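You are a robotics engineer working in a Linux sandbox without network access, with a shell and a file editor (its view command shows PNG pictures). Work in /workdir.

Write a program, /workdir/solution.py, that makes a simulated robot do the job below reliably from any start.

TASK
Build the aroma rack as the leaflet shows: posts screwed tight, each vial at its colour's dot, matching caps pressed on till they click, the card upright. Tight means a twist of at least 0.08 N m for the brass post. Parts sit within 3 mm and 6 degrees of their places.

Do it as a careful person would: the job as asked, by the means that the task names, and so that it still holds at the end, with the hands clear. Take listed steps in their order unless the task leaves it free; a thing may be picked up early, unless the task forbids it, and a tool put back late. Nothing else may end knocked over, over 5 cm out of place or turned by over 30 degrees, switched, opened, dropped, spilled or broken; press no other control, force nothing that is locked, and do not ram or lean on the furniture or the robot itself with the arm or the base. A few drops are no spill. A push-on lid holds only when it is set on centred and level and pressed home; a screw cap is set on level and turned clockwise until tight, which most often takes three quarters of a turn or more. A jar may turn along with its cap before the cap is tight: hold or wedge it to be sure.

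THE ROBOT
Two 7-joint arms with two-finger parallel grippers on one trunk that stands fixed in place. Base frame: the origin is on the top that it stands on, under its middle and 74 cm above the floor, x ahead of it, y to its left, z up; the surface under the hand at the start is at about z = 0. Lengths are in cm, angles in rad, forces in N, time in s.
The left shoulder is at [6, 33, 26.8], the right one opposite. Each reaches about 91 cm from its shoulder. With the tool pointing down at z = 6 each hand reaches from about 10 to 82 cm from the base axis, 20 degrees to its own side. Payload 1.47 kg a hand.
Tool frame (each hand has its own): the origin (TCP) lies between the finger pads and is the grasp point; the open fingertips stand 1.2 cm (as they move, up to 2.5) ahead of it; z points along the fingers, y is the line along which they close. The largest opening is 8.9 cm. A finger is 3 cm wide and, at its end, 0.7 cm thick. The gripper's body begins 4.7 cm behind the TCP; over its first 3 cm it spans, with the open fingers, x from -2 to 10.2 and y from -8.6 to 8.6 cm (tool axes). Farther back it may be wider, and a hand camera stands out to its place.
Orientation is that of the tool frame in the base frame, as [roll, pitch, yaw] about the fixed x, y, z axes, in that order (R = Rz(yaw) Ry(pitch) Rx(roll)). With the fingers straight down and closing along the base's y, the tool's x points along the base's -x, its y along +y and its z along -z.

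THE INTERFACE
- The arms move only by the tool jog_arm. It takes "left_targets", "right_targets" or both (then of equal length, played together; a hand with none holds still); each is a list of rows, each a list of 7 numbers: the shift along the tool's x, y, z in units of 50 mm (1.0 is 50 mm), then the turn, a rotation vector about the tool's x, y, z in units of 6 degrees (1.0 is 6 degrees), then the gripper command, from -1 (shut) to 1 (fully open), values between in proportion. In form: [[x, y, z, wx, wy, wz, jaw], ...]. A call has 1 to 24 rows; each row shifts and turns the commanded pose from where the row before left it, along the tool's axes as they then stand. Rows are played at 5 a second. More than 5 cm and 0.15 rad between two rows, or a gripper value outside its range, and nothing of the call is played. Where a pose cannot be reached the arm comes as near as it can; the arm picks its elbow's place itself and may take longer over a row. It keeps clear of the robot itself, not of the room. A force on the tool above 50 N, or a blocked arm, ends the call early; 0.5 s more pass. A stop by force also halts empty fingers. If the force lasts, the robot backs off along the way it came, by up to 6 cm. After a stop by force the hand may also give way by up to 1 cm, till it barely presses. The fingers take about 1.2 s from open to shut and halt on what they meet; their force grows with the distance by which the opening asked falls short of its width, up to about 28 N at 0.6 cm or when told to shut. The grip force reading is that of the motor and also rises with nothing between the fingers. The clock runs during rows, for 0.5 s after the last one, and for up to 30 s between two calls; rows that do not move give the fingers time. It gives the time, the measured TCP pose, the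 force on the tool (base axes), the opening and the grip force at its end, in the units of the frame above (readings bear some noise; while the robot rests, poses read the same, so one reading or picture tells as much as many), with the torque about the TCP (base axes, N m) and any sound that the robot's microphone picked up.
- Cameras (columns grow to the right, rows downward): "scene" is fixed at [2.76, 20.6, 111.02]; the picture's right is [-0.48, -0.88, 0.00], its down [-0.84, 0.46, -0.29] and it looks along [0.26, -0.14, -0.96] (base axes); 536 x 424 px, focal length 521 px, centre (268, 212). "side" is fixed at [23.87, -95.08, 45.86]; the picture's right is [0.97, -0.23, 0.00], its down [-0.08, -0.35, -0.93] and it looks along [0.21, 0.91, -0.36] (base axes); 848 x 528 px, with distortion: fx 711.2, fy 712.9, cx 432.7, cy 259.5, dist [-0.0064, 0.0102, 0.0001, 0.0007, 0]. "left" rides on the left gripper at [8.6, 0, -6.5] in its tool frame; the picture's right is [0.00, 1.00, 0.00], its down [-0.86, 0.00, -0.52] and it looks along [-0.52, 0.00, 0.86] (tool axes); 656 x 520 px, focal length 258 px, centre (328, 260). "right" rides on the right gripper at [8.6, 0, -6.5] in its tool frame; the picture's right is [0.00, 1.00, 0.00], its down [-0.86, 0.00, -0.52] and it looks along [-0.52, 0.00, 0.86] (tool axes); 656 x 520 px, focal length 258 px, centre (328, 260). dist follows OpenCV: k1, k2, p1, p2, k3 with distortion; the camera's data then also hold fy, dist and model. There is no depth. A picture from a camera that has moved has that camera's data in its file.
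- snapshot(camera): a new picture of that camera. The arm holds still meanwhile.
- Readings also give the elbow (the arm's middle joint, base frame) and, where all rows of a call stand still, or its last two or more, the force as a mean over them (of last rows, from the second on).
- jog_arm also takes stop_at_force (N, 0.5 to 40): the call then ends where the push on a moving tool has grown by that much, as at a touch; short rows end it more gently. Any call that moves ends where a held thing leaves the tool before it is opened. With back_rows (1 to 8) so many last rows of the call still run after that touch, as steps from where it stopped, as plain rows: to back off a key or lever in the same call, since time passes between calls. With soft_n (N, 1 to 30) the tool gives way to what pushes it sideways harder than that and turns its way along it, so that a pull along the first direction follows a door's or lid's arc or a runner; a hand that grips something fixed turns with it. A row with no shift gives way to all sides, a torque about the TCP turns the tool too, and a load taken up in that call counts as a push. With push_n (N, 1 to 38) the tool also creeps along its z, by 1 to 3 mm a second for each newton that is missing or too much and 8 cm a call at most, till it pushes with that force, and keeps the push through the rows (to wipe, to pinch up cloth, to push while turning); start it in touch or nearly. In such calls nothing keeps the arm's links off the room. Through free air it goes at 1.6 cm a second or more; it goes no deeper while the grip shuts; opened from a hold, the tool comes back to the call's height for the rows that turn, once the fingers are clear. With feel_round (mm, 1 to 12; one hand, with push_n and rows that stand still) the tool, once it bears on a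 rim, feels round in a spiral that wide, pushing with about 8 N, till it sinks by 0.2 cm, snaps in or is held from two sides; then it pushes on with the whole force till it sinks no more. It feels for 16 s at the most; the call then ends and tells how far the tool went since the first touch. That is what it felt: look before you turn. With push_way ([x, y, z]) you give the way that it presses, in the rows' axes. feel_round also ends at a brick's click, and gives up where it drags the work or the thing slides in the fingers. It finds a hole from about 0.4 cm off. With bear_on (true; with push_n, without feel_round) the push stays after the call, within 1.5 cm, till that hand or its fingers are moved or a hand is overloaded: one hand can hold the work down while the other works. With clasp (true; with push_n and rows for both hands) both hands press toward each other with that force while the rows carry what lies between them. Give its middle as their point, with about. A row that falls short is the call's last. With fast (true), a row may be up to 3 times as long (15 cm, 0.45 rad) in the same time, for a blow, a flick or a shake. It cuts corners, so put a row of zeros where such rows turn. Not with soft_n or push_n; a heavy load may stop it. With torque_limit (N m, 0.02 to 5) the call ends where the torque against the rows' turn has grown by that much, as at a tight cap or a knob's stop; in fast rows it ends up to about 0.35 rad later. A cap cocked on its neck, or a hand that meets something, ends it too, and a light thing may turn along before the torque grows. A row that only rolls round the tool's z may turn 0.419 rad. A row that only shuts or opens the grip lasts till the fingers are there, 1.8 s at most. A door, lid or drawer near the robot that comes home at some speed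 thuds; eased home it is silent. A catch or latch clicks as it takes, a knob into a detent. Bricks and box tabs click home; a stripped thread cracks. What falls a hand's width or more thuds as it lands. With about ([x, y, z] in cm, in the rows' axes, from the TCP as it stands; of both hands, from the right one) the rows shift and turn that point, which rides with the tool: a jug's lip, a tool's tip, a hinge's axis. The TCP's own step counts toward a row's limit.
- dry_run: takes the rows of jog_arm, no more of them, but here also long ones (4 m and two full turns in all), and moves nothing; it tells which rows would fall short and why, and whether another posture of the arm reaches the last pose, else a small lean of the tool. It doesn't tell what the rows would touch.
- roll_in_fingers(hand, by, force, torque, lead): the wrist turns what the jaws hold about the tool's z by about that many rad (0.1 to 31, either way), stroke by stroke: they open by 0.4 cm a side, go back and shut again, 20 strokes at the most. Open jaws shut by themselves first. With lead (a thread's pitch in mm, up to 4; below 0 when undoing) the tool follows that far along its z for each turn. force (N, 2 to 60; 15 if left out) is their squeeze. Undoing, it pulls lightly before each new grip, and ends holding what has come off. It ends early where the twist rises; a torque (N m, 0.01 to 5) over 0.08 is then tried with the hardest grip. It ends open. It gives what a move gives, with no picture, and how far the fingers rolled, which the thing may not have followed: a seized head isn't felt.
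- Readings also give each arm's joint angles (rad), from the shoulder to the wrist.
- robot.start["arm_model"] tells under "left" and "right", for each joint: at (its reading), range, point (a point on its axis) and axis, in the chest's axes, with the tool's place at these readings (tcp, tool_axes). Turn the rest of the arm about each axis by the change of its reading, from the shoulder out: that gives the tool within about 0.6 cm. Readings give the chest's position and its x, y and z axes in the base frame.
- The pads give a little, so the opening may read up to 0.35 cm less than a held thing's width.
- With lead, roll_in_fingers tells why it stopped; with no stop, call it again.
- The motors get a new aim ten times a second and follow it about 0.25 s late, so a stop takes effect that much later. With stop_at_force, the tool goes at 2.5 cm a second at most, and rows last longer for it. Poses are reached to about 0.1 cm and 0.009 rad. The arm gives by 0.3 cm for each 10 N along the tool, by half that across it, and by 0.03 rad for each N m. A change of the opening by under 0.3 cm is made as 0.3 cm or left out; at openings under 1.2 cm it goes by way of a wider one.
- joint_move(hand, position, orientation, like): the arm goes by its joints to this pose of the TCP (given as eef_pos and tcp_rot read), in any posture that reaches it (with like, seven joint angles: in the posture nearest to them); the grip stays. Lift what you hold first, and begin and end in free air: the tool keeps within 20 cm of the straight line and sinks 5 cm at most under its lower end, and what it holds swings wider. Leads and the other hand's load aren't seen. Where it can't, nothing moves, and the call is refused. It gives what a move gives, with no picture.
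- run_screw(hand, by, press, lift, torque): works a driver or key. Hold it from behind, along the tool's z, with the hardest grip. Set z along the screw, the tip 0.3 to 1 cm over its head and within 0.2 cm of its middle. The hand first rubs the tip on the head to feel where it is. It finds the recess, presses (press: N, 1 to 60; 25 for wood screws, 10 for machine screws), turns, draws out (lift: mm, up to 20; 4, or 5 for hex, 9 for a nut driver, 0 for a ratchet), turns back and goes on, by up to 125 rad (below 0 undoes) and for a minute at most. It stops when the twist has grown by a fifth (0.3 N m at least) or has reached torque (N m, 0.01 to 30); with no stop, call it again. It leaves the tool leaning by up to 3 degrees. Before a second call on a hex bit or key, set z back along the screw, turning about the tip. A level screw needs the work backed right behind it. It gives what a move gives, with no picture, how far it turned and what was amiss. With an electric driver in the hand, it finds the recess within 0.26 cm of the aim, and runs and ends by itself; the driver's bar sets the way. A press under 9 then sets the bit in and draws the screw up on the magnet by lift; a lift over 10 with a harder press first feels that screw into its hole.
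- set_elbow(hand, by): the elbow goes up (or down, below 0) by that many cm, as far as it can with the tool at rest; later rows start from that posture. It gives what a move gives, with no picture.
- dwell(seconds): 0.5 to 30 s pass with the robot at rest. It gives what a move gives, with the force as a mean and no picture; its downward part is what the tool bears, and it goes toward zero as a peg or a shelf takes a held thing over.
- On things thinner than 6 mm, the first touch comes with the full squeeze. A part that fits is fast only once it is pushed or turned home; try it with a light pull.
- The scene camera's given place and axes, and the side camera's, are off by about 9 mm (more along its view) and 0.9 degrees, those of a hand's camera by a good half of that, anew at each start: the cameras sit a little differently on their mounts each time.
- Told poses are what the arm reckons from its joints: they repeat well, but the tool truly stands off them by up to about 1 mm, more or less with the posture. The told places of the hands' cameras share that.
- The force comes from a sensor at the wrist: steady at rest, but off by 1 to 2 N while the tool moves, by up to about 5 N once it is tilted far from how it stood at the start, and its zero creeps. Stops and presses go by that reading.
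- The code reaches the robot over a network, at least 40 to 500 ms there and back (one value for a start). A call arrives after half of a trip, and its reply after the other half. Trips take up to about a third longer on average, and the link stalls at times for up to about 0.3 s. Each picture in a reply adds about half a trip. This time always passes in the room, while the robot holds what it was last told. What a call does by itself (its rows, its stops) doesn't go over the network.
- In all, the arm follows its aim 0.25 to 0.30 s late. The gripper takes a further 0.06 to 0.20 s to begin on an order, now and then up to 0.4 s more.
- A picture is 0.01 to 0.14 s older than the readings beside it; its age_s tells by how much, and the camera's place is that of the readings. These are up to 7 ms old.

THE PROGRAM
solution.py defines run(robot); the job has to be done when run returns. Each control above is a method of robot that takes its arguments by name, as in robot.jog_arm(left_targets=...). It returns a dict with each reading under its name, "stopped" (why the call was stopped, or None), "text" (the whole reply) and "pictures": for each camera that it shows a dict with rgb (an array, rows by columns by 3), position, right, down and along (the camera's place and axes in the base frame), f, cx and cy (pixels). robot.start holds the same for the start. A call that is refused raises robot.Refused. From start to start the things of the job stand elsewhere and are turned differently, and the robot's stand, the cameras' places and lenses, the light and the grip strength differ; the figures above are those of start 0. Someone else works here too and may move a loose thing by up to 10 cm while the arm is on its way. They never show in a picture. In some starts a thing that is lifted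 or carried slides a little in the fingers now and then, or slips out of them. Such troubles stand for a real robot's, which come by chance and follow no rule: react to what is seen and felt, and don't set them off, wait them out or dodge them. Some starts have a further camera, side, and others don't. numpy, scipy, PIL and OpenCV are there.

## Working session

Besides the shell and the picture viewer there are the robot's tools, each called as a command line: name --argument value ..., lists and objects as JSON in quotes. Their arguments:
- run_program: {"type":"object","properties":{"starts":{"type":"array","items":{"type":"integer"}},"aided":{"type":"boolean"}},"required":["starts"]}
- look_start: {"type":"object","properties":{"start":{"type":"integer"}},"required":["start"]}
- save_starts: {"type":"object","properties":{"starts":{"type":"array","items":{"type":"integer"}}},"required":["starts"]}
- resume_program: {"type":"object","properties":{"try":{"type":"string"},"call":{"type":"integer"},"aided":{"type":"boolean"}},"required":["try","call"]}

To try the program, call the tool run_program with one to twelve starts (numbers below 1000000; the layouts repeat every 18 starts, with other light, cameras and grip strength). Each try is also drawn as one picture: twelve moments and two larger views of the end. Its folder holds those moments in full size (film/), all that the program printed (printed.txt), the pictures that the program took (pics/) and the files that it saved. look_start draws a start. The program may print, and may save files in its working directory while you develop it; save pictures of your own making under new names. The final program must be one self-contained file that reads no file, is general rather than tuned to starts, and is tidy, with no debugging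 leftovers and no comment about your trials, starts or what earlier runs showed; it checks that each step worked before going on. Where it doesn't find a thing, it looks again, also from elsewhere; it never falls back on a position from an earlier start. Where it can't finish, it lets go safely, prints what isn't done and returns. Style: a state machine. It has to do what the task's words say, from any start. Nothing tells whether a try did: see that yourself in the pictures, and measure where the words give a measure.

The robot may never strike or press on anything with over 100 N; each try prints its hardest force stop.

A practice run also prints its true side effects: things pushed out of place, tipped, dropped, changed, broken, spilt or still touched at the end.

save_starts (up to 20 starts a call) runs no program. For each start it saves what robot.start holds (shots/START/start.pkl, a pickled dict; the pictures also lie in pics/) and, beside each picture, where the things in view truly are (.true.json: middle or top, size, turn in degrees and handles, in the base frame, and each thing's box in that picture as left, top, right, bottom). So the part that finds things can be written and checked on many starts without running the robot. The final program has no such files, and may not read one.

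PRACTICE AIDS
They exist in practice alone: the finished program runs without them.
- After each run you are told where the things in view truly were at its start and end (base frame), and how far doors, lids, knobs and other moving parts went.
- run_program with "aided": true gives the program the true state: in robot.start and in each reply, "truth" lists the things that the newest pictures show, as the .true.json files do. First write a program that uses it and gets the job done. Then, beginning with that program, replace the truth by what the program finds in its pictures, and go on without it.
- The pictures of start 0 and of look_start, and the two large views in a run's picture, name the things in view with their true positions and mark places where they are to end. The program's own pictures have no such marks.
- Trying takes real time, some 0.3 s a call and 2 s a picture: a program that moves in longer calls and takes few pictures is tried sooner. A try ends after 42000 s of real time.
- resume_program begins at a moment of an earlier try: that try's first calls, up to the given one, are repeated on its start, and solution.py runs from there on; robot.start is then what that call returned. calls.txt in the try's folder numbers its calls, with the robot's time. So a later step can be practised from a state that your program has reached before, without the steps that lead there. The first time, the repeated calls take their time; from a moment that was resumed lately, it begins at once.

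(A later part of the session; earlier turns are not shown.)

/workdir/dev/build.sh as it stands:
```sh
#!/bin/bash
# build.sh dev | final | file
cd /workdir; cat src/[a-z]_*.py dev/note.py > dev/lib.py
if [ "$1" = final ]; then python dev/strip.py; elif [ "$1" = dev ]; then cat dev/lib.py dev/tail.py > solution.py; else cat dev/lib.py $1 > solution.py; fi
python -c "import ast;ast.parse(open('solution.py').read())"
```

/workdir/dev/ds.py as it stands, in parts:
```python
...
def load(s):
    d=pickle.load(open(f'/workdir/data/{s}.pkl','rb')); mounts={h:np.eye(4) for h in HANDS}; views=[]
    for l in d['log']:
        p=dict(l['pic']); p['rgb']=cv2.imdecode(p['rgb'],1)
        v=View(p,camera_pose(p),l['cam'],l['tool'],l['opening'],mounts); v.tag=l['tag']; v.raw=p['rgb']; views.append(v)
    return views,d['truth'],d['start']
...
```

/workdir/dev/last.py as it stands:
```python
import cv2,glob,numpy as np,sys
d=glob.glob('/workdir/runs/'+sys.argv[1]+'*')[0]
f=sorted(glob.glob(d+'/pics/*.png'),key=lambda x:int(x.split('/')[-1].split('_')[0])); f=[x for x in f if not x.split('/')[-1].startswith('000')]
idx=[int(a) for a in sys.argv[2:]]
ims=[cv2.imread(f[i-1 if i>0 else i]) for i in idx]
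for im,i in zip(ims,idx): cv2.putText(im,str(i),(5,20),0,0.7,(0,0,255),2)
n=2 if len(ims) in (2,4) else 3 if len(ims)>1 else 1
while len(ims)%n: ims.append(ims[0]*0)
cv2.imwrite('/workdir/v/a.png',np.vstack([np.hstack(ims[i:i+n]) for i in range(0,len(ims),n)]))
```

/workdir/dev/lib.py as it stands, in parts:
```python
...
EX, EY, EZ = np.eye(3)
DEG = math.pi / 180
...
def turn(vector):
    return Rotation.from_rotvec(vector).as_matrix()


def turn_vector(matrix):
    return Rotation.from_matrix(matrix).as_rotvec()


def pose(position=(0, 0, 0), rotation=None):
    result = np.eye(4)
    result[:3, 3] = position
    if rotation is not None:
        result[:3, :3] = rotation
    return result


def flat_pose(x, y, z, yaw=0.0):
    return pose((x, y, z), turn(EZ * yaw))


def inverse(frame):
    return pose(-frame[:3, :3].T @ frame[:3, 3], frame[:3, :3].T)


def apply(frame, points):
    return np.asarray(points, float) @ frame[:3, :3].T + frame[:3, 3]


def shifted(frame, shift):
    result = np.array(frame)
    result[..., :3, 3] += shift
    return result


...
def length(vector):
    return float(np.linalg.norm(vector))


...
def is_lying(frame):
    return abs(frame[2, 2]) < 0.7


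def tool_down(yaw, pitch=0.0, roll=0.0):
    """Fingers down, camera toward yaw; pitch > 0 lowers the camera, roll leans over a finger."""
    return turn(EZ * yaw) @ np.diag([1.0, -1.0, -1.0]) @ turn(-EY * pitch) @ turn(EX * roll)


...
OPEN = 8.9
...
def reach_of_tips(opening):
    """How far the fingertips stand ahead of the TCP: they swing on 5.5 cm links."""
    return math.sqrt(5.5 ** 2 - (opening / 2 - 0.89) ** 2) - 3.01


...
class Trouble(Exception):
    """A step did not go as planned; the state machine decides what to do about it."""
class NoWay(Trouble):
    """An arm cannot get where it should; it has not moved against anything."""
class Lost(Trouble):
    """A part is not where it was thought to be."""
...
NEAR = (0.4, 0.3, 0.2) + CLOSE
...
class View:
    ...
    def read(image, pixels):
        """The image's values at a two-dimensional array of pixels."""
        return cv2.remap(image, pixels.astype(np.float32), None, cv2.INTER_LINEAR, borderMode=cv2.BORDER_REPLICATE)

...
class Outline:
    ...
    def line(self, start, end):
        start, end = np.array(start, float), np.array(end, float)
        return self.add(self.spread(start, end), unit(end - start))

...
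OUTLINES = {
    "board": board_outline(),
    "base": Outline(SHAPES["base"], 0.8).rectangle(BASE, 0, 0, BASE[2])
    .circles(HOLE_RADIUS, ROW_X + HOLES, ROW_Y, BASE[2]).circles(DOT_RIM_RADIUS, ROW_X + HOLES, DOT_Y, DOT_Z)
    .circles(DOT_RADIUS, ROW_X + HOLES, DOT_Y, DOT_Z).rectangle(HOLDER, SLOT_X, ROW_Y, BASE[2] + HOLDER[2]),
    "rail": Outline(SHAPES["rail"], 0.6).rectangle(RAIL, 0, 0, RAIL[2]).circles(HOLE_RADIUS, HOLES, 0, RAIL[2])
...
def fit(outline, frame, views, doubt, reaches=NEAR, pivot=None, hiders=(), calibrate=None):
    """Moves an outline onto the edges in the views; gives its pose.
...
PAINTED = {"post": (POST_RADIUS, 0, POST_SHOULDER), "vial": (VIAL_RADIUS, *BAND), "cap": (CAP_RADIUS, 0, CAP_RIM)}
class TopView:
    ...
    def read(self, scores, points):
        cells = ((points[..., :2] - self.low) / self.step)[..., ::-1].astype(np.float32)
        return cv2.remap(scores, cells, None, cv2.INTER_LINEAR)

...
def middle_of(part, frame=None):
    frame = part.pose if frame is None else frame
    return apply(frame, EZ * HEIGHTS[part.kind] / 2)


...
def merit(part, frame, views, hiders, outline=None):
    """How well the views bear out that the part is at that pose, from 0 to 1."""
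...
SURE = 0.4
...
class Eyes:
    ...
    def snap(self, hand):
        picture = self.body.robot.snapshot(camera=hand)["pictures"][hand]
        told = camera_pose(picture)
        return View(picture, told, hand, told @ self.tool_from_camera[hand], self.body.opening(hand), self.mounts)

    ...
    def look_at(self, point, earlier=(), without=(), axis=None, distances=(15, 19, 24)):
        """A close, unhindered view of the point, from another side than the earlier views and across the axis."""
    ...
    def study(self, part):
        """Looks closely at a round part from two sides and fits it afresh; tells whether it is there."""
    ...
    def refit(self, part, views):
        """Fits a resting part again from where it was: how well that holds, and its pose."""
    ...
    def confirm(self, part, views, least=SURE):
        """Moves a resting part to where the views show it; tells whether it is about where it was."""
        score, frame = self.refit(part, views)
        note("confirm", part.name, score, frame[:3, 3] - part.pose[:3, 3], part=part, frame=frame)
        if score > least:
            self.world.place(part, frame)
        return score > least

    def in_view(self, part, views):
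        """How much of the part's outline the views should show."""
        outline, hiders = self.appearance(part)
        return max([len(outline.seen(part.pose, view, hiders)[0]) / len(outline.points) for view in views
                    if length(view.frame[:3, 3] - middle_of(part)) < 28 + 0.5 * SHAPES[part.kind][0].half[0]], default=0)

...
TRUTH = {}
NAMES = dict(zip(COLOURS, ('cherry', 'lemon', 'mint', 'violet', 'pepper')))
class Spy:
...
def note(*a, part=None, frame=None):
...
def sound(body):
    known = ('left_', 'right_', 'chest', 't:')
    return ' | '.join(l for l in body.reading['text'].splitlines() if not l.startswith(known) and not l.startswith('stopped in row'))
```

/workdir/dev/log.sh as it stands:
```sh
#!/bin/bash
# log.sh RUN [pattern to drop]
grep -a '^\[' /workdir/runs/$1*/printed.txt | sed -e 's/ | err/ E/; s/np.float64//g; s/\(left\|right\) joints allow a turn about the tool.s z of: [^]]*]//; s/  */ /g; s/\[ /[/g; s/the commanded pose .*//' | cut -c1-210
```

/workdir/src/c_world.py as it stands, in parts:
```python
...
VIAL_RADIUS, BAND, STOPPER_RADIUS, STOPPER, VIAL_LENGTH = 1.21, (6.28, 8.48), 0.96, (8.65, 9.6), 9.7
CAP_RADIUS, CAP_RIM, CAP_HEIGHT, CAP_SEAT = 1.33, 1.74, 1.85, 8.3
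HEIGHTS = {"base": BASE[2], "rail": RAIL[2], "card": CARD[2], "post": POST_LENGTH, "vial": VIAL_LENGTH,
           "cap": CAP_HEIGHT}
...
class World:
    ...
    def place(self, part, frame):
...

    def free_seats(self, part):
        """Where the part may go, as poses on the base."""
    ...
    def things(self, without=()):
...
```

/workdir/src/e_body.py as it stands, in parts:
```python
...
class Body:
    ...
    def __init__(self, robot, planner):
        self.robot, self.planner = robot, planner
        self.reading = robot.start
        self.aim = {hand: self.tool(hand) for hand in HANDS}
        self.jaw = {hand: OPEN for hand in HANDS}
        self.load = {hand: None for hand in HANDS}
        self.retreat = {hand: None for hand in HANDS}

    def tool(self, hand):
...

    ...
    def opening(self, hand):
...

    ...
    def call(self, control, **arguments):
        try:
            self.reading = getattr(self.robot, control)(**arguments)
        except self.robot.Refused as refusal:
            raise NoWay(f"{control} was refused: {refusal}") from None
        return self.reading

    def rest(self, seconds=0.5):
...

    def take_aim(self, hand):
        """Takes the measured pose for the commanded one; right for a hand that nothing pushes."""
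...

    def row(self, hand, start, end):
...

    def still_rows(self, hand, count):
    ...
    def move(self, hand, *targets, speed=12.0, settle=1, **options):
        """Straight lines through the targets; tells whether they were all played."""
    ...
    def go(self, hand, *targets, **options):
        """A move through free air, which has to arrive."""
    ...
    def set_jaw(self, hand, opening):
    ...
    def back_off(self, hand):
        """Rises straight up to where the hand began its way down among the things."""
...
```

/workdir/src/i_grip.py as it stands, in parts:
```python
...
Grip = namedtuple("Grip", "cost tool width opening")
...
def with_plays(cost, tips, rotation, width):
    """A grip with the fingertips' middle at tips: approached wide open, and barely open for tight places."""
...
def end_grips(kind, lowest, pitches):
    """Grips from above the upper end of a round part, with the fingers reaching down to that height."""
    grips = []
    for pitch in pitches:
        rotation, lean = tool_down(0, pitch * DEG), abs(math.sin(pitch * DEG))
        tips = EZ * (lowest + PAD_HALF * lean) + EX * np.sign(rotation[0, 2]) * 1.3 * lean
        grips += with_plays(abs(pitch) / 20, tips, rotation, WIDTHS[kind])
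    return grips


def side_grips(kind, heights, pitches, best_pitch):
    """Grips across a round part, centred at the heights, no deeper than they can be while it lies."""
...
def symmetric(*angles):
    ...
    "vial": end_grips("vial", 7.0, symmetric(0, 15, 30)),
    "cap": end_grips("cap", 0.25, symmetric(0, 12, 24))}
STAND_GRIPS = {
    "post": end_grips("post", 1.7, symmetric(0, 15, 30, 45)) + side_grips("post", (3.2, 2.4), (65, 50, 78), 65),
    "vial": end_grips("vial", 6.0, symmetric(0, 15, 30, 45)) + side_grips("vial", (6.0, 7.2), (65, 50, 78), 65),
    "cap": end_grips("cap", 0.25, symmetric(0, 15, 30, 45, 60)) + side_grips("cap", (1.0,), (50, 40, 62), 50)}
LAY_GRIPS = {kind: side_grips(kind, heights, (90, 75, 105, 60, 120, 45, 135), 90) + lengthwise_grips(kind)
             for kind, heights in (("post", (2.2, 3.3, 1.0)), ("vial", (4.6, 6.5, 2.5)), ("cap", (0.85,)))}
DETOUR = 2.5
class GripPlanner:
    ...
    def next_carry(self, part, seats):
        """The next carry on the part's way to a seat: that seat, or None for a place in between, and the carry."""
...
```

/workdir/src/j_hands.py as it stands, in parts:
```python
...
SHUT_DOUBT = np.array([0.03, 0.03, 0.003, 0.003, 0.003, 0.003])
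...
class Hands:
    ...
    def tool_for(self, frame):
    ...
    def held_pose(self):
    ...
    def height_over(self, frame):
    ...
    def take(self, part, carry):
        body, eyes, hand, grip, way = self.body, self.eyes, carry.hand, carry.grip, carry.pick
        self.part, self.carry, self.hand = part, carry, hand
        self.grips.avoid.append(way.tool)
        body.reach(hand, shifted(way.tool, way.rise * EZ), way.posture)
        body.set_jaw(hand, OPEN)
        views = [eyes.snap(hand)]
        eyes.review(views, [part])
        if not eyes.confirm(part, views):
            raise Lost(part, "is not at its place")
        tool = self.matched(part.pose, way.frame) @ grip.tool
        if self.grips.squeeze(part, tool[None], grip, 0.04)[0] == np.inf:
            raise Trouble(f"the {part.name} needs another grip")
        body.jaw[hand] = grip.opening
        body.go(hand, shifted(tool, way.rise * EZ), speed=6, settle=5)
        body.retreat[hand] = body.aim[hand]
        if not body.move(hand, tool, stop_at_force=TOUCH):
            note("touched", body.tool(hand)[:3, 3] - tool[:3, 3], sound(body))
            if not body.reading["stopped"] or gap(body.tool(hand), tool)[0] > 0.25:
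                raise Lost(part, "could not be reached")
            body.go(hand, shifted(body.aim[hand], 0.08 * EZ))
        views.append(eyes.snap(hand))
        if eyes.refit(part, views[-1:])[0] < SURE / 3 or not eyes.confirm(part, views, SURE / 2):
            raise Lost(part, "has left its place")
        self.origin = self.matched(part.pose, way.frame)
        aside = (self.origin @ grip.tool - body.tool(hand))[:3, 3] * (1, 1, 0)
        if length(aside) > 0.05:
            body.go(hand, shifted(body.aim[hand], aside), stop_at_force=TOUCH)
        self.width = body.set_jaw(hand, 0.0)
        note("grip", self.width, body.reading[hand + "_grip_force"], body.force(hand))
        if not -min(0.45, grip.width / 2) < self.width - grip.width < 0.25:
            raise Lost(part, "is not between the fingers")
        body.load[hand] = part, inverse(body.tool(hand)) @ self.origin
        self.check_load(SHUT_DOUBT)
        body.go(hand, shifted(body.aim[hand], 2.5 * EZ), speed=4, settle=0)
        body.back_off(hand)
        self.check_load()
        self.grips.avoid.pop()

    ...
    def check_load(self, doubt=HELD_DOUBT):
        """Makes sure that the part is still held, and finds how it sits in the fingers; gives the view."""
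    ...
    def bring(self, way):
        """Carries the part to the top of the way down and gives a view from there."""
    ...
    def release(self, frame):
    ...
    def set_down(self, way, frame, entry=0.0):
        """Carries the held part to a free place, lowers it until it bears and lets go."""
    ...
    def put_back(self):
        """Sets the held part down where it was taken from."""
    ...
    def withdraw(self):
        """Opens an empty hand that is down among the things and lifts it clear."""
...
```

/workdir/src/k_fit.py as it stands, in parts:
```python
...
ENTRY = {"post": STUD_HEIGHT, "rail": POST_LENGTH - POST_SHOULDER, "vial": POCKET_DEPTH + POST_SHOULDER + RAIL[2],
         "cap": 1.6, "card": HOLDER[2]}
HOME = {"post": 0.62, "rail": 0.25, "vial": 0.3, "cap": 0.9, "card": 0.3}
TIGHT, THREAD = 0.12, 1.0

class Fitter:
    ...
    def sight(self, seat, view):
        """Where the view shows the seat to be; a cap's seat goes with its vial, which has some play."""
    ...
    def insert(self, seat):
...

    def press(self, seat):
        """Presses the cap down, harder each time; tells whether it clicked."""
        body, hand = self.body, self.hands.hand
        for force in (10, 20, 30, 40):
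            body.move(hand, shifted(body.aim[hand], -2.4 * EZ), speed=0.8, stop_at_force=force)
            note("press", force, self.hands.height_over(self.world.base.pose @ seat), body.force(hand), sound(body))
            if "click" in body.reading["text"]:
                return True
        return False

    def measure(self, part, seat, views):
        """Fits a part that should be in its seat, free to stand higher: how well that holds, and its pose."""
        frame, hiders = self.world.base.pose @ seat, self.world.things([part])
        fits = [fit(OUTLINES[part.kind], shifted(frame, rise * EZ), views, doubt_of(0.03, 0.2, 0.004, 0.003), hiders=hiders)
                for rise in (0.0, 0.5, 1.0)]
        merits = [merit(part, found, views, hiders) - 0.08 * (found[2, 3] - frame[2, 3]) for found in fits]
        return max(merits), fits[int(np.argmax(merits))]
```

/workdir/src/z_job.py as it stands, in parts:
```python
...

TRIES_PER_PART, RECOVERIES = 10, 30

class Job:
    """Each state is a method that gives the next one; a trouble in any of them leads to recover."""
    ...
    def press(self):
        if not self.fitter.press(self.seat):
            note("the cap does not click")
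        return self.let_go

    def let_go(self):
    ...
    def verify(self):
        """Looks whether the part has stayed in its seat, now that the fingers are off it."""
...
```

```bash
cd /workdir; dev/log.sh 019_start15 | grep -v 'confirm\|in hand' | head -44;  dev/log.sh 019_start15 | grep -B8 -A6 'left the tool' | head -60
```

```text
[86 166s p24] calibrated 0.84 12 [-0.41 -0.25 0.36 0.2 -0.16 0.2 ] [0.32 -0.01 -0.41 0.47 -0.33 0.5 ] E [0.03 0.09 -0.54] tilt 0 est 0.1
[86 166s p24] PLAN base [[-0. 0. 1. ]
[93 211s p26] grip 7.81 28.50 [-0.1 -0.3 0.39] 
[102 226s p29] lowered ((0.0), (0.0)) [-0. -0.02 0.08] [0. 0. -3.4] 
[111 237s p32] PLAN post 1 [[-0. 0. 1. ]
[120 259s p34] grip 1.60 27.60 [0. -0.35 -0.1 ] 
[129 281s p37] lowered ((0.0), (0.0)) [0.01 0.05 0.03] [0.1 -0.6 0.6] 
[132 286s p38] PLAN post 1 seat right 0.00 0.00 0.00 12.45 
[140 309s p40] grip 1.60 28.10 [0.12 -0.12 -0.08] 
[151 328s p44] lowered ((0.0), (0.0)) [0.04 -0.05 0.67] [-0.1 -0.3 -0.9] 
[155 334s p45] lowered ((0.1), (0.0)) [-0.01 0.08 0.87] [-0.1 -0.4 0.7] 
[159 340s p46] lowered ((-0.1), (0.0)) [0.02 -0.03 0.38] [0.1 -0.4 0.1] 
[160 405s p46] roll fingers rolled: 19.722 | strokes: 7 [-0.13 0.12 -0.24] [0.19 -0.17 0.61 2.7 0.17 0.59 2.67] 
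[161 439s p46] roll fingers rolled: 5.219 | strokes: 4 | stopped: the twist at the wrist rose to the torque asked for [-0.27 0.14 -0.31] [0.11 -0.19 0.71 2.71 0.19 0.58 0.77] 
[165 447s p47] verify 0.80 [-0. -0.01 0.07] E [0.04 0.02 0.09] tilt 0 est 0.1
[175 468s p49] PLAN post 2 [[-0. -0. 1. ]
[185 490s p51] grip 1.56 27.80 [0.09 -0.07 -0.07] 
[194 510s p54] lowered ((0.0), (0.0)) [0.1 -0.04 0.04] [-0.1 -0.7 0.2] 
[197 515s p55] PLAN post 2 seat right 0.05 0.00 0.00 12.45 
[204 537s p57] grip 1.60 27.80 [-0.08 -0.19 -0.18] 
[215 555s p61] lowered ((0.0), (0.0)) [-0.05 -0. 0.41] [0. -0.1 0.2] 
[216 614s p61] roll fingers rolled: 16.581 | strokes: 6 [0.16 -0.14 -0.32] [1.48 0.41 -0.32 2. 0.19 0.76 3.06] 
[217 660s p61] roll fingers rolled: 8.29 | strokes: 5 | stopped: the twist at the wrist rose to the torque asked for [0.09 -0.15 -0.4 ] [1.34 0.39 -0.16 2.01 0.09 0.74 1.21] 
[221 667s p62] verify 0.64 [-0. 0.01 0.1 ] E [0.01 0.04 0.11] tilt 0 est 0.1
[221 667s p62] PLAN rail seat right 0.02 0.00 0.02 12.40 
[228 686s p64] grip 4.01 27.50 [0.48 -0.29 -0.25] 
[239 705s p68] lowered ((0.0), (0.0)) [-0.02 0.03 0.07] [-0.1 -0.7 0.3] 
[242 709s p69] verify 0.89 [0. -0.04 0.13] E [0.05 -0.01 0.1 ] tilt 0 est 0.0
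[242 709s p69] PLAN red vial seat left 0.00 0.00 0.00 12.42 
[251 734s p71] grip 2.36 28.10 [-0.03 -0.38 -0.17] 
[262 757s p75] lowered ((0.0), (0.0)) [-0.02 -0.01 0.03] [-0.5 0.3 0.6] 
[265 761s p76] verify 0.83 [-0. 0.02 -0.04] E [-0.01 -0.02 -0.06] tilt 0 est 0.1
[265 761s p76] PLAN yellow vial seat left 0.18 0.00 0.18 12.42 
[273 783s p78] grip 2.36 28.60 [-0.13 -0.26 -0.16] 
[284 807s p82] lowered ((0.0), (0.0)) [0.01 -0. -0.02] [-0.5 -0.2 0.4] 
[287 812s p83] verify 0.76 [0.02 0. -0.07] E [0.09 -0.02 -0.08] tilt 0 est 0.2
[287 812s p83] PLAN green vial seat left 0.01 0.00 0.00 12.36 
[294 834s p85] grip 2.36 27.80 [-0.2 -0.36 -0.07] 
[305 859s p89] lowered ((0.0), (0.0)) [0.05 -0.07 0.01] [-0.1 -0.6 0.2] 
[308 864s p90] verify 0.78 [0.02 -0. 0.06] E [0.02 0.1 0.05] tilt 0 est 0.3
[308 864s p90] PLAN purple vial seat left 0.67 0.00 0.66 6.00 
[315 881s p92] grip 2.36 28.10 [-0.16 -0.18 0.06] 
[320 888s p94] TROUBLE insert the left arm was stopped: stopped (left hand): the held thing left the tool; 
[320 888s p94] TROUBLE put_back the purple vial has slipped out of the fingers 
[308 864s p90] confirm base 0.82 [0. -0.02 0. ] E [0.09 -0. -0.57] tilt 0 est 0.1
[308 864s p90] verify 0.78 [0.02 -0. 0.06] E [0.02 0.1 0.05] tilt 0 est 0.3
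[308 864s p90] PLAN purple vial seat left 0.67 0.00 0.66 6.00 
[311 870s p91] confirm purple vial 0.79 [0.03 -0.01 -0. ] E [0.03 0.02 -0.02] tilt 0 est 0.1
[314 878s p92] confirm purple vial 0.77 [-0.01 -0. -0. ] E [0.02 0.02 -0.02] tilt 0 est 0.2
[315 881s p92] grip 2.36 28.10 [-0.16 -0.18 0.06] 
[316 881s p93] in hand 0.71 [-0.03 0.01 -0. ] [0.04 -0.07 -0. ] 2.36 E [0.05 0.03 0.01] tilt 0 est 0.2 true in hand [-0.07 -0.03 4.63]
[319 885s p94] in hand 0.69 [-0.01 -0. -0.01] [0. -0.05 -0. ] 2.36 E [-0.02 -0.01 0.07] tilt 0 est 0.3 true in hand [-0. -0.01 4.72]
[320 888s p94] TROUBLE insert the left arm was stopped: stopped (left hand): the held thing left the tool; 
[320 888s p94] TROUBLE put_back the purple vial has slipped out of the fingers 
[326 897s p96] detect purple vial 0.82 [26.46 36.59 2.13] E [-0.05 0.06 0.09] tilt 90 est 89.3
[332 909s p98] confirm purple vial 0.79 [-0. 0. 0.] E [-0.06 0.08 0.18] tilt 90 est 90.5
[332 909s p98] PLAN purple vial [[-0.71 -0.71 -0. ]
[338 925s p99] confirm purple vial 0.71 [-0. -0.02 -0.01] E [-0.06 0.09 0.18] tilt 90 est 90.3
[340 933s p99] touched [-0.05 0.07 1.88] 
```

View /workdir/runs/019_start0/film.png

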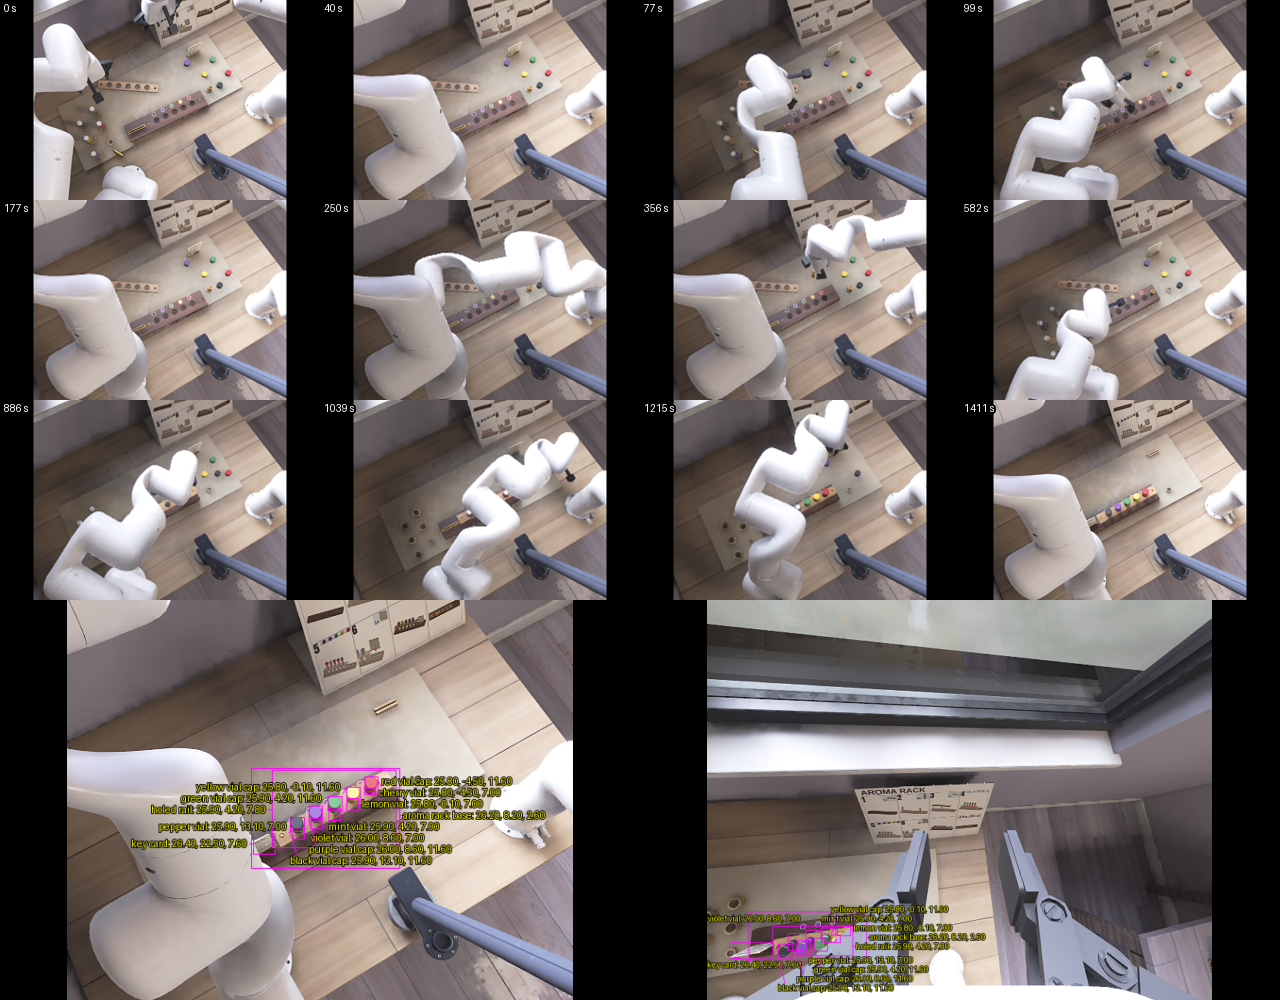

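```bash
cd /workdir; dev/log.sh 019_start0 | grep -B3 -A4 'yellow vial is not\|purple cap has left'; dev/log.sh 019_start0 | grep -A14 'PLAN card'; python - <<'E'
import json,glob
import collections
print(collections.Counter(t['tilt'] for f in glob.glob('/workdir/shots/*/pics/*scene*.true.json') for t in json.load(open(f)) if 'card' in t['name']))
E
grep -a -B1 -A3 'refused' runs/019_start0/calls.txt | cut -c1-330 | head -20; python dev/last.py 019_start0 100 155 177 179 180 181
```

```text
[349 835s p99] verify 0.71 [-0.02 0.02 -0.08] E [0.03 -0.01 -0.13] tilt 0 est 0.1
[349 835s p99] PLAN yellow vial seat left 0.23 0.00 0.23 12.41 
[352 843s p100] confirm yellow vial 0.36 [-0. 0.03 -0. ] E [-0.04 0.05 -0.04] tilt 0 est 0.2
[352 843s p100] TROUBLE take the yellow vial is not at its place 
[358 851s p102] confirm yellow vial 0.76 [0.01 0.01 -0. ] E [-0.03 0.03 -0.04] tilt 0 est 0.2
[358 851s p102] PLAN yellow vial seat left 0.23 0.00 0.23 12.41 
[361 856s p103] confirm yellow vial 0.67 [-0.03 -0.02 -0. ] E [-0.05 0.01 -0.04] tilt 0 est 0.2
[364 866s p104] confirm yellow vial 0.66 [-0.01 0.01 -0. ] E [-0.06 0.02 -0.04] tilt 0 est 0.1
--
[529 1201s p153] verify 0.77 [-0.07 0.04 0.34] E [0.01 -0.03 0.08] tilt 0 est 0.4
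[529 1201s p153] PLAN purple cap seat left 0.47 0.00 0.07 11.83 
[534 1211s p154] confirm purple cap 0.86 [0.03 -0.02 -0. ] E [-0.04 0.03 0.03] tilt 0 est 0.8
[537 1221s p155] TROUBLE take the purple cap has left its place 
[546 1235s p157] confirm purple cap 0.85 [-0.02 0. -0. ] E [-0.06 0.04 0.02] tilt 0 est 0.8
[546 1235s p157] PLAN purple cap seat right 0.47 0.00 0.07 11.83 
[550 1245s p158] confirm purple cap 0.91 [0.01 0.02 -0. ] E [-0.05 0.06 0.02] tilt 0 est 0.8
[553 1254s p159] confirm purple cap 0.79 [0. -0.02 0. ] E [-0.05 0.04 0.02] tilt 0 est 0.8
[600 1348s p171] PLAN card seat left 0.42 0.00 0.13 6.00 
[603 1355s p172] confirm card 0.63 [0.03 0.03 0. ] E [0. 0.03 0.02] tilt 0 est 0.1
[606 1361s p173] confirm card 0.62 [-0.01 -0.05 0. ] E [-0. -0.02 0.02] tilt 0 est 0.1
[607 1363s p173] grip 0.23 24.80 [-0.38 -0.88 0.59] 
[608 1363s p174] in hand 0.65 [-0.01 0.04 -0. ] [0.05 0.02 0.1 ] 0.23 E [0.05 -0.01 0.04] tilt 0 est 0.1 true in hand [-0.01 -0. 4.6 ]
[611 1368s p175] in hand 0.58 [0. -0.01 0. ] [0.04 0.01 0. ] 0.23 E [-0. 0.04 0.04] tilt 0 est 0.1 true in hand [-0.06 0.03 4.62]
[614 1374s p176] in hand 0.62 [0.01 -0.01 -0.01] [0.04 0.07 -0.07] 0.23 E [0.04 0.04 0.02] tilt 0 est 0.3 true in hand [-0.01 0.04 4.57]
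[614 1374s p176] confirm base 0.75 [0.06 -0.01 -0. ] E [0.01 0.04 -0.58] tilt 0 est 0.3
[616 1380s p177] in hand 0.65 [0.01 -0.01 -0.01] [0.04 0.06 -0.07] 0.23 E [-0.04 -0.02 0.02] tilt 0 est 0.2 true in hand [-0.05 -0.05 4.55]
[616 1380s p177] confirm base 0.50 [-0.03 -0.05 -0. ] E [-0.02 -0. -0.58] tilt 0 est 0.3
[618 1384s p177] lowered ((0.0), (0.0)) [0.06 0.03 1.03] [-0.6 -1. 0.5] 
[619 1384s p178] in hand 0.55 [-0. 0. -0.01] [-0.02 -0.01 -0.04] 0.23 E [-0.03 -0.01 0.01] tilt 1 est 0.3 true in hand [-0.05 -0.02 4.54]
[622 1390s p178] lowered ((0.1), (0.0)) [0.04 0.02 0. ] [-0.7 -1. 1.5] 
[625 1394s p179] confirm base 0.73 [0.01 0.02 -0. ] E [-0.01 0.01 -0.58] tilt 0 est 0.3
[625 1394s p179] verify 0.43 [-0.04 -0. -0.02] E [-0.4 0.09 0.02] tilt 5 est 0.3Traceback (most recent call last):
  File "<stdin>", line 3, in <module>
    self.update(iterable, **kwds)
    ~~~~~~~~~~~^^^^^^^^^^^^^^^^^^
    _count_elements(self, iterable)
    ~~~~~~~~~~~~~~~^^^^^^^^^^^^^^^^
  File "<stdin>", line 3, in <genexpr>
TypeError: string indices must be integers, not 'str'
```

View /workdir/v/a.png

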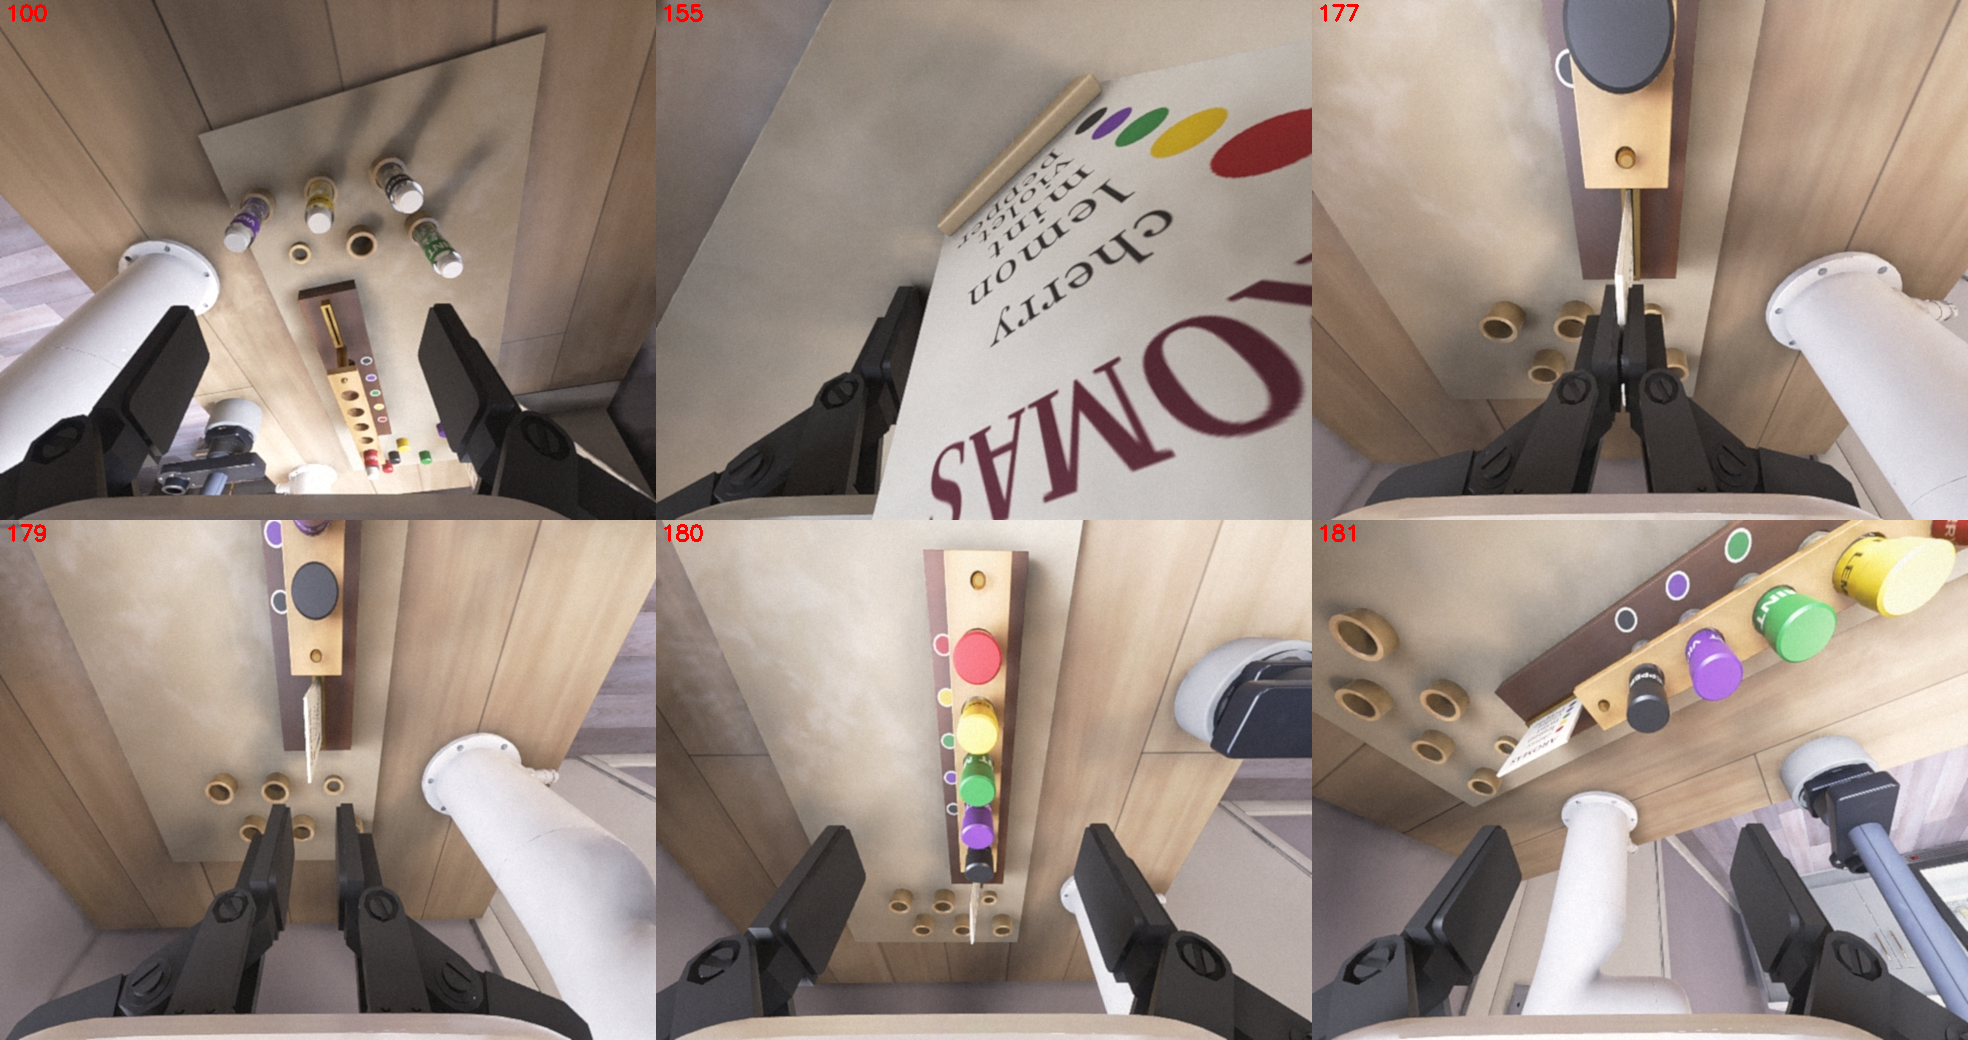

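```bash
cd /workdir; python - <<'E'
import json,glob,collections
c=collections.Counter()
for f in glob.glob('/workdir/shots/*/pics/*scene*.true.json'):
    d=json.load(open(f)); d=d if isinstance(d,list) else d['things']
    for t in d:
        if 'card' in t['name']: c[t['tilt']]+=1
print(c)
E
sed -n '108,122p' runs/019_start0/calls.txt | cut -c1-300; grep -a -A1 'PLAN post 1' runs/019_start0/printed.txt | head -12
```

```text
Counter({0: 36})
108 225.2 s joint_move
109 227.3 s jog_arm
110 227.6 s snapshot
111 230.5 s joint_move
112 232.7 s joint_move
113 234.0 s jog_arm
114 234.4 s snapshot
115 236.4 s joint_move
116 241.0 s joint_move
117 242.3 s jog_arm
118 242.7 s snapshot
119 249.7 s joint_move
120 251.3 s joint_move
121 252.6 s jog_arm
122 252.9 s snapshot
[110 227s p32] PLAN post 1 [[ 1.    0.    0.  ]
 [35.03 -6.16  1.69]] right 0.45 0.00 0.45 11.55 
--
[119 242s p34] PLAN post 1 [[ 1.    0.    0.  ]
 [35.04 -6.17  1.69]] right 1.27 0.60 0.67 11.60 
--
[128 261s p36] PLAN post 1 [[ 1.    0.    0.  ]
 [35.04 -6.16  1.69]] right 1.10 0.30 0.80 11.62 
--
[153 307s p44] PLAN post 1 [[-0.    0.    1.  ]
 [37.77 -6.21  0.9 ]] left 0.74 0.00 0.46 6.00 
--
```

```bash
cd /workdir; python - <<'E'
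def sub(f,a,b,c=1):
    s=open(f).read(); assert a in s,(f,a); open(f,'w').write(s.replace(a,b,c))
sub('src/c_world.py',"1.33, 1.74, 1.85, 8.3","1.33, 1.74, 1.85, 8.58")
sub('src/i_grip.py','''    return grips


def flat_grips''','''    return grips if HEIGHTS[kind] < OPEN - 1 else []


def flat_grips''')
sub('src/i_grip.py','''    "cap": end_grips("cap", 0.25, symmetric(0, 12, 24))}''','''    "cap": end_grips("cap", 0.25, (0,))}''')
sub('src/i_grip.py','''side_grips("vial", (6.0, 7.2), (65, 50, 78), 65)''','''side_grips("vial", (6.0, 7.0, 5.0, 7.8), (65, 50, 78), 65)''')
sub('src/i_grip.py','''("vial", (4.6, 6.5, 2.5))''','''("vial", (4.6, 3.6, 5.6, 2.6, 6.6, 1.6, 7.6))''')
sub('src/e_body.py','''            raise NoWay(f"{control} was refused: {refusal}") from None
''','''            raise NoWay(f"{control} was refused: {refusal}") from None
        self.heard += [line for line in self.reading["text"].splitlines() if line.startswith("heard")]
''')
sub('src/e_body.py','''        self.reading = robot.start
''','''        self.reading, self.heard = robot.start, []
''')
sub('src/j_hands.py','''        if not eyes.confirm(part, views):
            raise Lost(part, "is not at its place")''','''        if not eyes.confirm(part, views, SURE / 2 if part.kind in PAINTED else SURE):
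            raise Lost(part, "is not at its place")''')
sub('src/j_hands.py','''        views.append(eyes.snap(hand))
        if eyes.refit(part, views[-1:])[0] < SURE / 3 or not eyes.confirm(part, views, SURE / 2):
            raise Lost(part, "has left its place")''','''        close = [eyes.snap(hand)]
        if eyes.in_view(part, close) > 0.25:
            if eyes.refit(part, close)[0] < SURE / 3 or not eyes.confirm(part, views + close, SURE / 2):
                raise Lost(part, "has left its place")''')
sub('src/j_hands.py','''        self.check_load(SHUT_DOUBT)
''','''        body.heard = []
        self.check_load(SHUT_DOUBT)
''')
s=open('src/k_fit.py').read()
a=s.index("    def press("); b=s.index("    def measure(")
s=s[:a]+'''    def press(self, seat):
        """Lets go of the cap on its vial and presses it with the shut fingertips; tells whether it clicked."""
        body, hands, hand = self.body, self.hands, self.hands.hand
        cap = hands.held_pose()
        hands.release(cap)
        top = pose(apply(cap, (CAP_HEIGHT + reach_of_tips(0.0)) * EZ), body.aim[hand][:3, :3])
        body.go(hand, shifted(body.aim[hand], (CAP_HEIGHT + 0.6) * EZ), speed=4, settle=0)
        body.set_jaw(hand, 0.0)
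        body.go(hand, shifted(top, 0.5 * EZ), speed=4)
        for force in PRESSES:
            if self.has_clicked():
                break
            body.move(hand, shifted(top, -1.8 * EZ), speed=1.0, stop_at_force=force)
            note("press", force, body.tool(hand)[:3, 3] - top[:3, 3], body.force(hand), sound(body))
        return self.has_clicked()

    def has_clicked(self):
        return any(word in sound for sound in self.body.heard for word in ("snap", "click"))

'''+s[b:]
s=s.replace("TIGHT, THREAD = 0.12, 1.0","TIGHT, THREAD, PRESSES = 0.12, 1.0, (24, 33, 40)").replace('"cap": 1.6, "card"','"cap": 1.3, "card"').replace('"cap": 0.9, "card": 0.3','"cap": 0.45, "card": 0.3')
open('src/k_fit.py','w').write(s)
sub('src/z_job.py','''            note("the cap does not click")
        return self.let_go''','''            raise Trouble(f"the {self.part.name} does not click")
        return self.verify''')
sub('src/z_job.py',"TRIES_PER_PART, RECOVERIES = 10, 30","TRIES_PER_PART, RECOVERIES = 16, 30")
E
cat > dev/p6.py <<'E'

def tr(name, near=None):
    ts = [t for t in TRUTH['now'] if name in t['name']]
    if not ts: return None
    return min(ts, key=lambda t: length(near - t['centre'])) if near is not None else ts[0]
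class Probe(Job):
    def choose(self):
        if not self.world.base.done or any(p.pose is None or p.doubted for p in self.world.parts): return Job.choose(self)
        return self.experiment
    def fetch(self, part):
        self.part = part; self.seat, self.carry = self.hands.grips.next_carry(part, self.world.free_seats(part))
        self.hands.take(part, self.carry)
    def experiment(self):
        try: getattr(self, self.which)()
        except Trouble as t: note('probe ended', t)
        return self.stop
    def card_state(self, tag):
        w, h = self.world, self.hands.hand
        v = self.eyes.snap(h); F = w.base.pose @ self.seat; t = tr('card')
        fits = [fit(OUTLINES['card'], F @ pose(rotation=turn(EX*a*DEG)), [v], np.array([0.15,0.03,0.02,0.05,0.003,0.01]), NEAR, F, w.things([w.card])) for a in (-5,0,5)]
        ms = [merit(w.card, f, [v], w.things([w.card])) for f in fits]
        note(tag, 'tilt', t['tilt'], apply(inverse(F), t['centre']), 'fit', np.array(ms), np.array([turn_vector(F[:3,:3].T @ f[:3,:3])[0]/DEG for f in fits]), self.body.opening(h))
    def A(self):
        b, H, w = self.body, self.hands, self.world
        self.fetch(w.card); self.fitter.insert(self.seat); h = H.hand
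        low = b.aim[h]; ih = b.load[h]
        for k, dy in enumerate((0, 0, 0.06, -0.06, 0.12, -0.12)):
            if k:
                b.set_jaw(h, 0.0); b.go(h, shifted(b.aim[h], 0.4*EZ), speed=2)
                g = low @ pose((0, dy, 0)); b.go(h, shifted(g, 0.4*EZ), speed=2); b.move(h, shifted(g, -0.5*EZ), speed=1.0, stop_at_force=3.0)
            self.card_state(f'held dy={dy}')
            b.load[h] = None
            if k % 2 == 0:
                b.set_jaw(h, 1.9); b.rest(1); self.card_state('  released')
            b.set_jaw(h, 0.55); b.rest(1); self.card_state('  guided')
            b.set_jaw(h, 1.9); b.rest(1); self.card_state('  released again')
        b.back_off(h); self.card_state('end'); w.place(w.card, w.base.pose @ self.seat)
        for p in (w.vials[0], w.caps[0], w.vials[2], w.caps[2]):
            self.fetch(p); self.fitter.insert(self.seat)
            if p.kind == 'cap': note('clicked', self.fitter.press(self.seat))
            else: self.let_go()
            self.verify()
        self.seat = w.free_seats(w.card)[0]; self.card_state('later')
    def B(self):
        b, H, w = self.body, self.hands, self.world
        p = w.posts[1]
        while True:
            if is_lying(p.pose): self.eyes.study(p)
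            self.fetch(p)
            if self.seat is not None: break
            H.set_down(self.carry.place, self.carry.place.frame)
        h = H.hand; F = self.fitter.sight(self.seat, H.bring(self.carry.place))
        b.go(h, shifted(H.tool_for(F), 1.9*EZ)); F = self.fitter.sight(self.seat, H.check_load())
        for mode in ('push', 'feel', 'roll'):
            for x, y in ((0,0),(0.12,0),(-0.2,0),(0,0.15),(0.25,-0.1)):
                g = H.tool_for(F) @ pose((x,y,0)); t0 = TRUTH['spy'].t
                b.go(h, shifted(g, 1.5*EZ), speed=3); b.move(h, shifted(g, -0.6*EZ), speed=1.5, stop_at_force=5); z0 = H.height_over(F)
                if mode == 'push': b.move(h, shifted(b.aim[h], -1.2*EZ), speed=1.0, stop_at_force=14)
                elif mode == 'feel': b.call('jog_arm', **{h+'_targets': b.still_rows(h, 2)}, push_n=8, feel_round=3); b.take_aim(h)
                else:
                    rows = [b.row(h, np.eye(4), flat_pose(0,0,0,a)) for a in [-0.1]*4+[0.1]*4]
                    b.call('jog_arm', **{h+'_targets': rows}, push_n=8, soft_n=2); b.take_aim(h)
                note(mode, (x,y), z0, H.height_over(F), apply(inverse(H.tool_for(F)), b.tool(h)[:3,3]), b.force(h), TRUTH['spy'].t-t0, sound(b)[:150])
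                b.go(h, shifted(b.aim[h], 1.3*EZ), speed=3)
            H.check_load(); self.eyes.confirm(w.base, [self.eyes.snap(h)])
        H.put_back()
        c = w.card; g = Grip(0, None, 0, 0)
        grips = with_plays(0, np.array([0,0,6.8]), tool_down(math.pi/2), 7.0)
        carry = H.grips.carry(c, [(0.0, c.pose)], grips); H.take(c, carry); b.rest(2); note('edge grip', sound(b)); H.put_back()
    def C(self):
        b, H, w = self.body, self.hands, self.world
        rng = np.random.default_rng(int(b.robot.start['left_eef_pos'][0]*100))
        for p in (w.vials[2], w.caps[0], w.vials[4], w.caps[1], w.caps[4], w.card, w.caps[2], w.vials[1], w.caps[3], w.rail):
            try: self.fetch(p)
            except Trouble as t:
                note('skip', p.name, t); H.withdraw(); continue
            h = H.hand
            to = b.aim[h] @ pose(rotation=turn(rng.normal(0, 0.25 if p.kind == 'cap' else 0.06, 3)*(1,1,0)))
            b.move(h, shifted(to, np.r_[rng.normal(0, 3, 2), 0]))
            last = middle_of(p, H.held_pose()); b.set_jaw(h, min(OPEN, H.width+1.0)); b.load[h] = None; p.pose = None; b.rest(2); snd = b.heard
            views = []; last[2] = 1.5
            for _ in range(2): views += self.eyes.look_at(last, views, [p], distances=(26,30))
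            t = tr({'vial': NAMES.get(p.colour), 'cap': p.colour}.get(p.kind, p.kind))
            note('DROP', p.name, last, t and (t['centre'], t['tilt'], t['yaw']), snd)
            if t:
                views = []
                for _ in range(2): views += self.eyes.look_at(np.array(t['centre']), views, [p])
            p.last = last
def run(robot):
    job = Probe(Spy(robot)); TRUTH['eyes'] = job.eyes
    x = [t for t in robot.start['truth'] if 'base' in t['name']][0]['centre']
    job.which = 'A' if abs(x[0]-22.7)+abs(x[1]-6.3) < 0.3 else 'B' if abs(x[0]-21.1)+abs(x[1]-7.5) < 0.3 else 'C'
    job.run(); note('END')
E
dev/build.sh dev/p6.py
```

```text
(no output)
```

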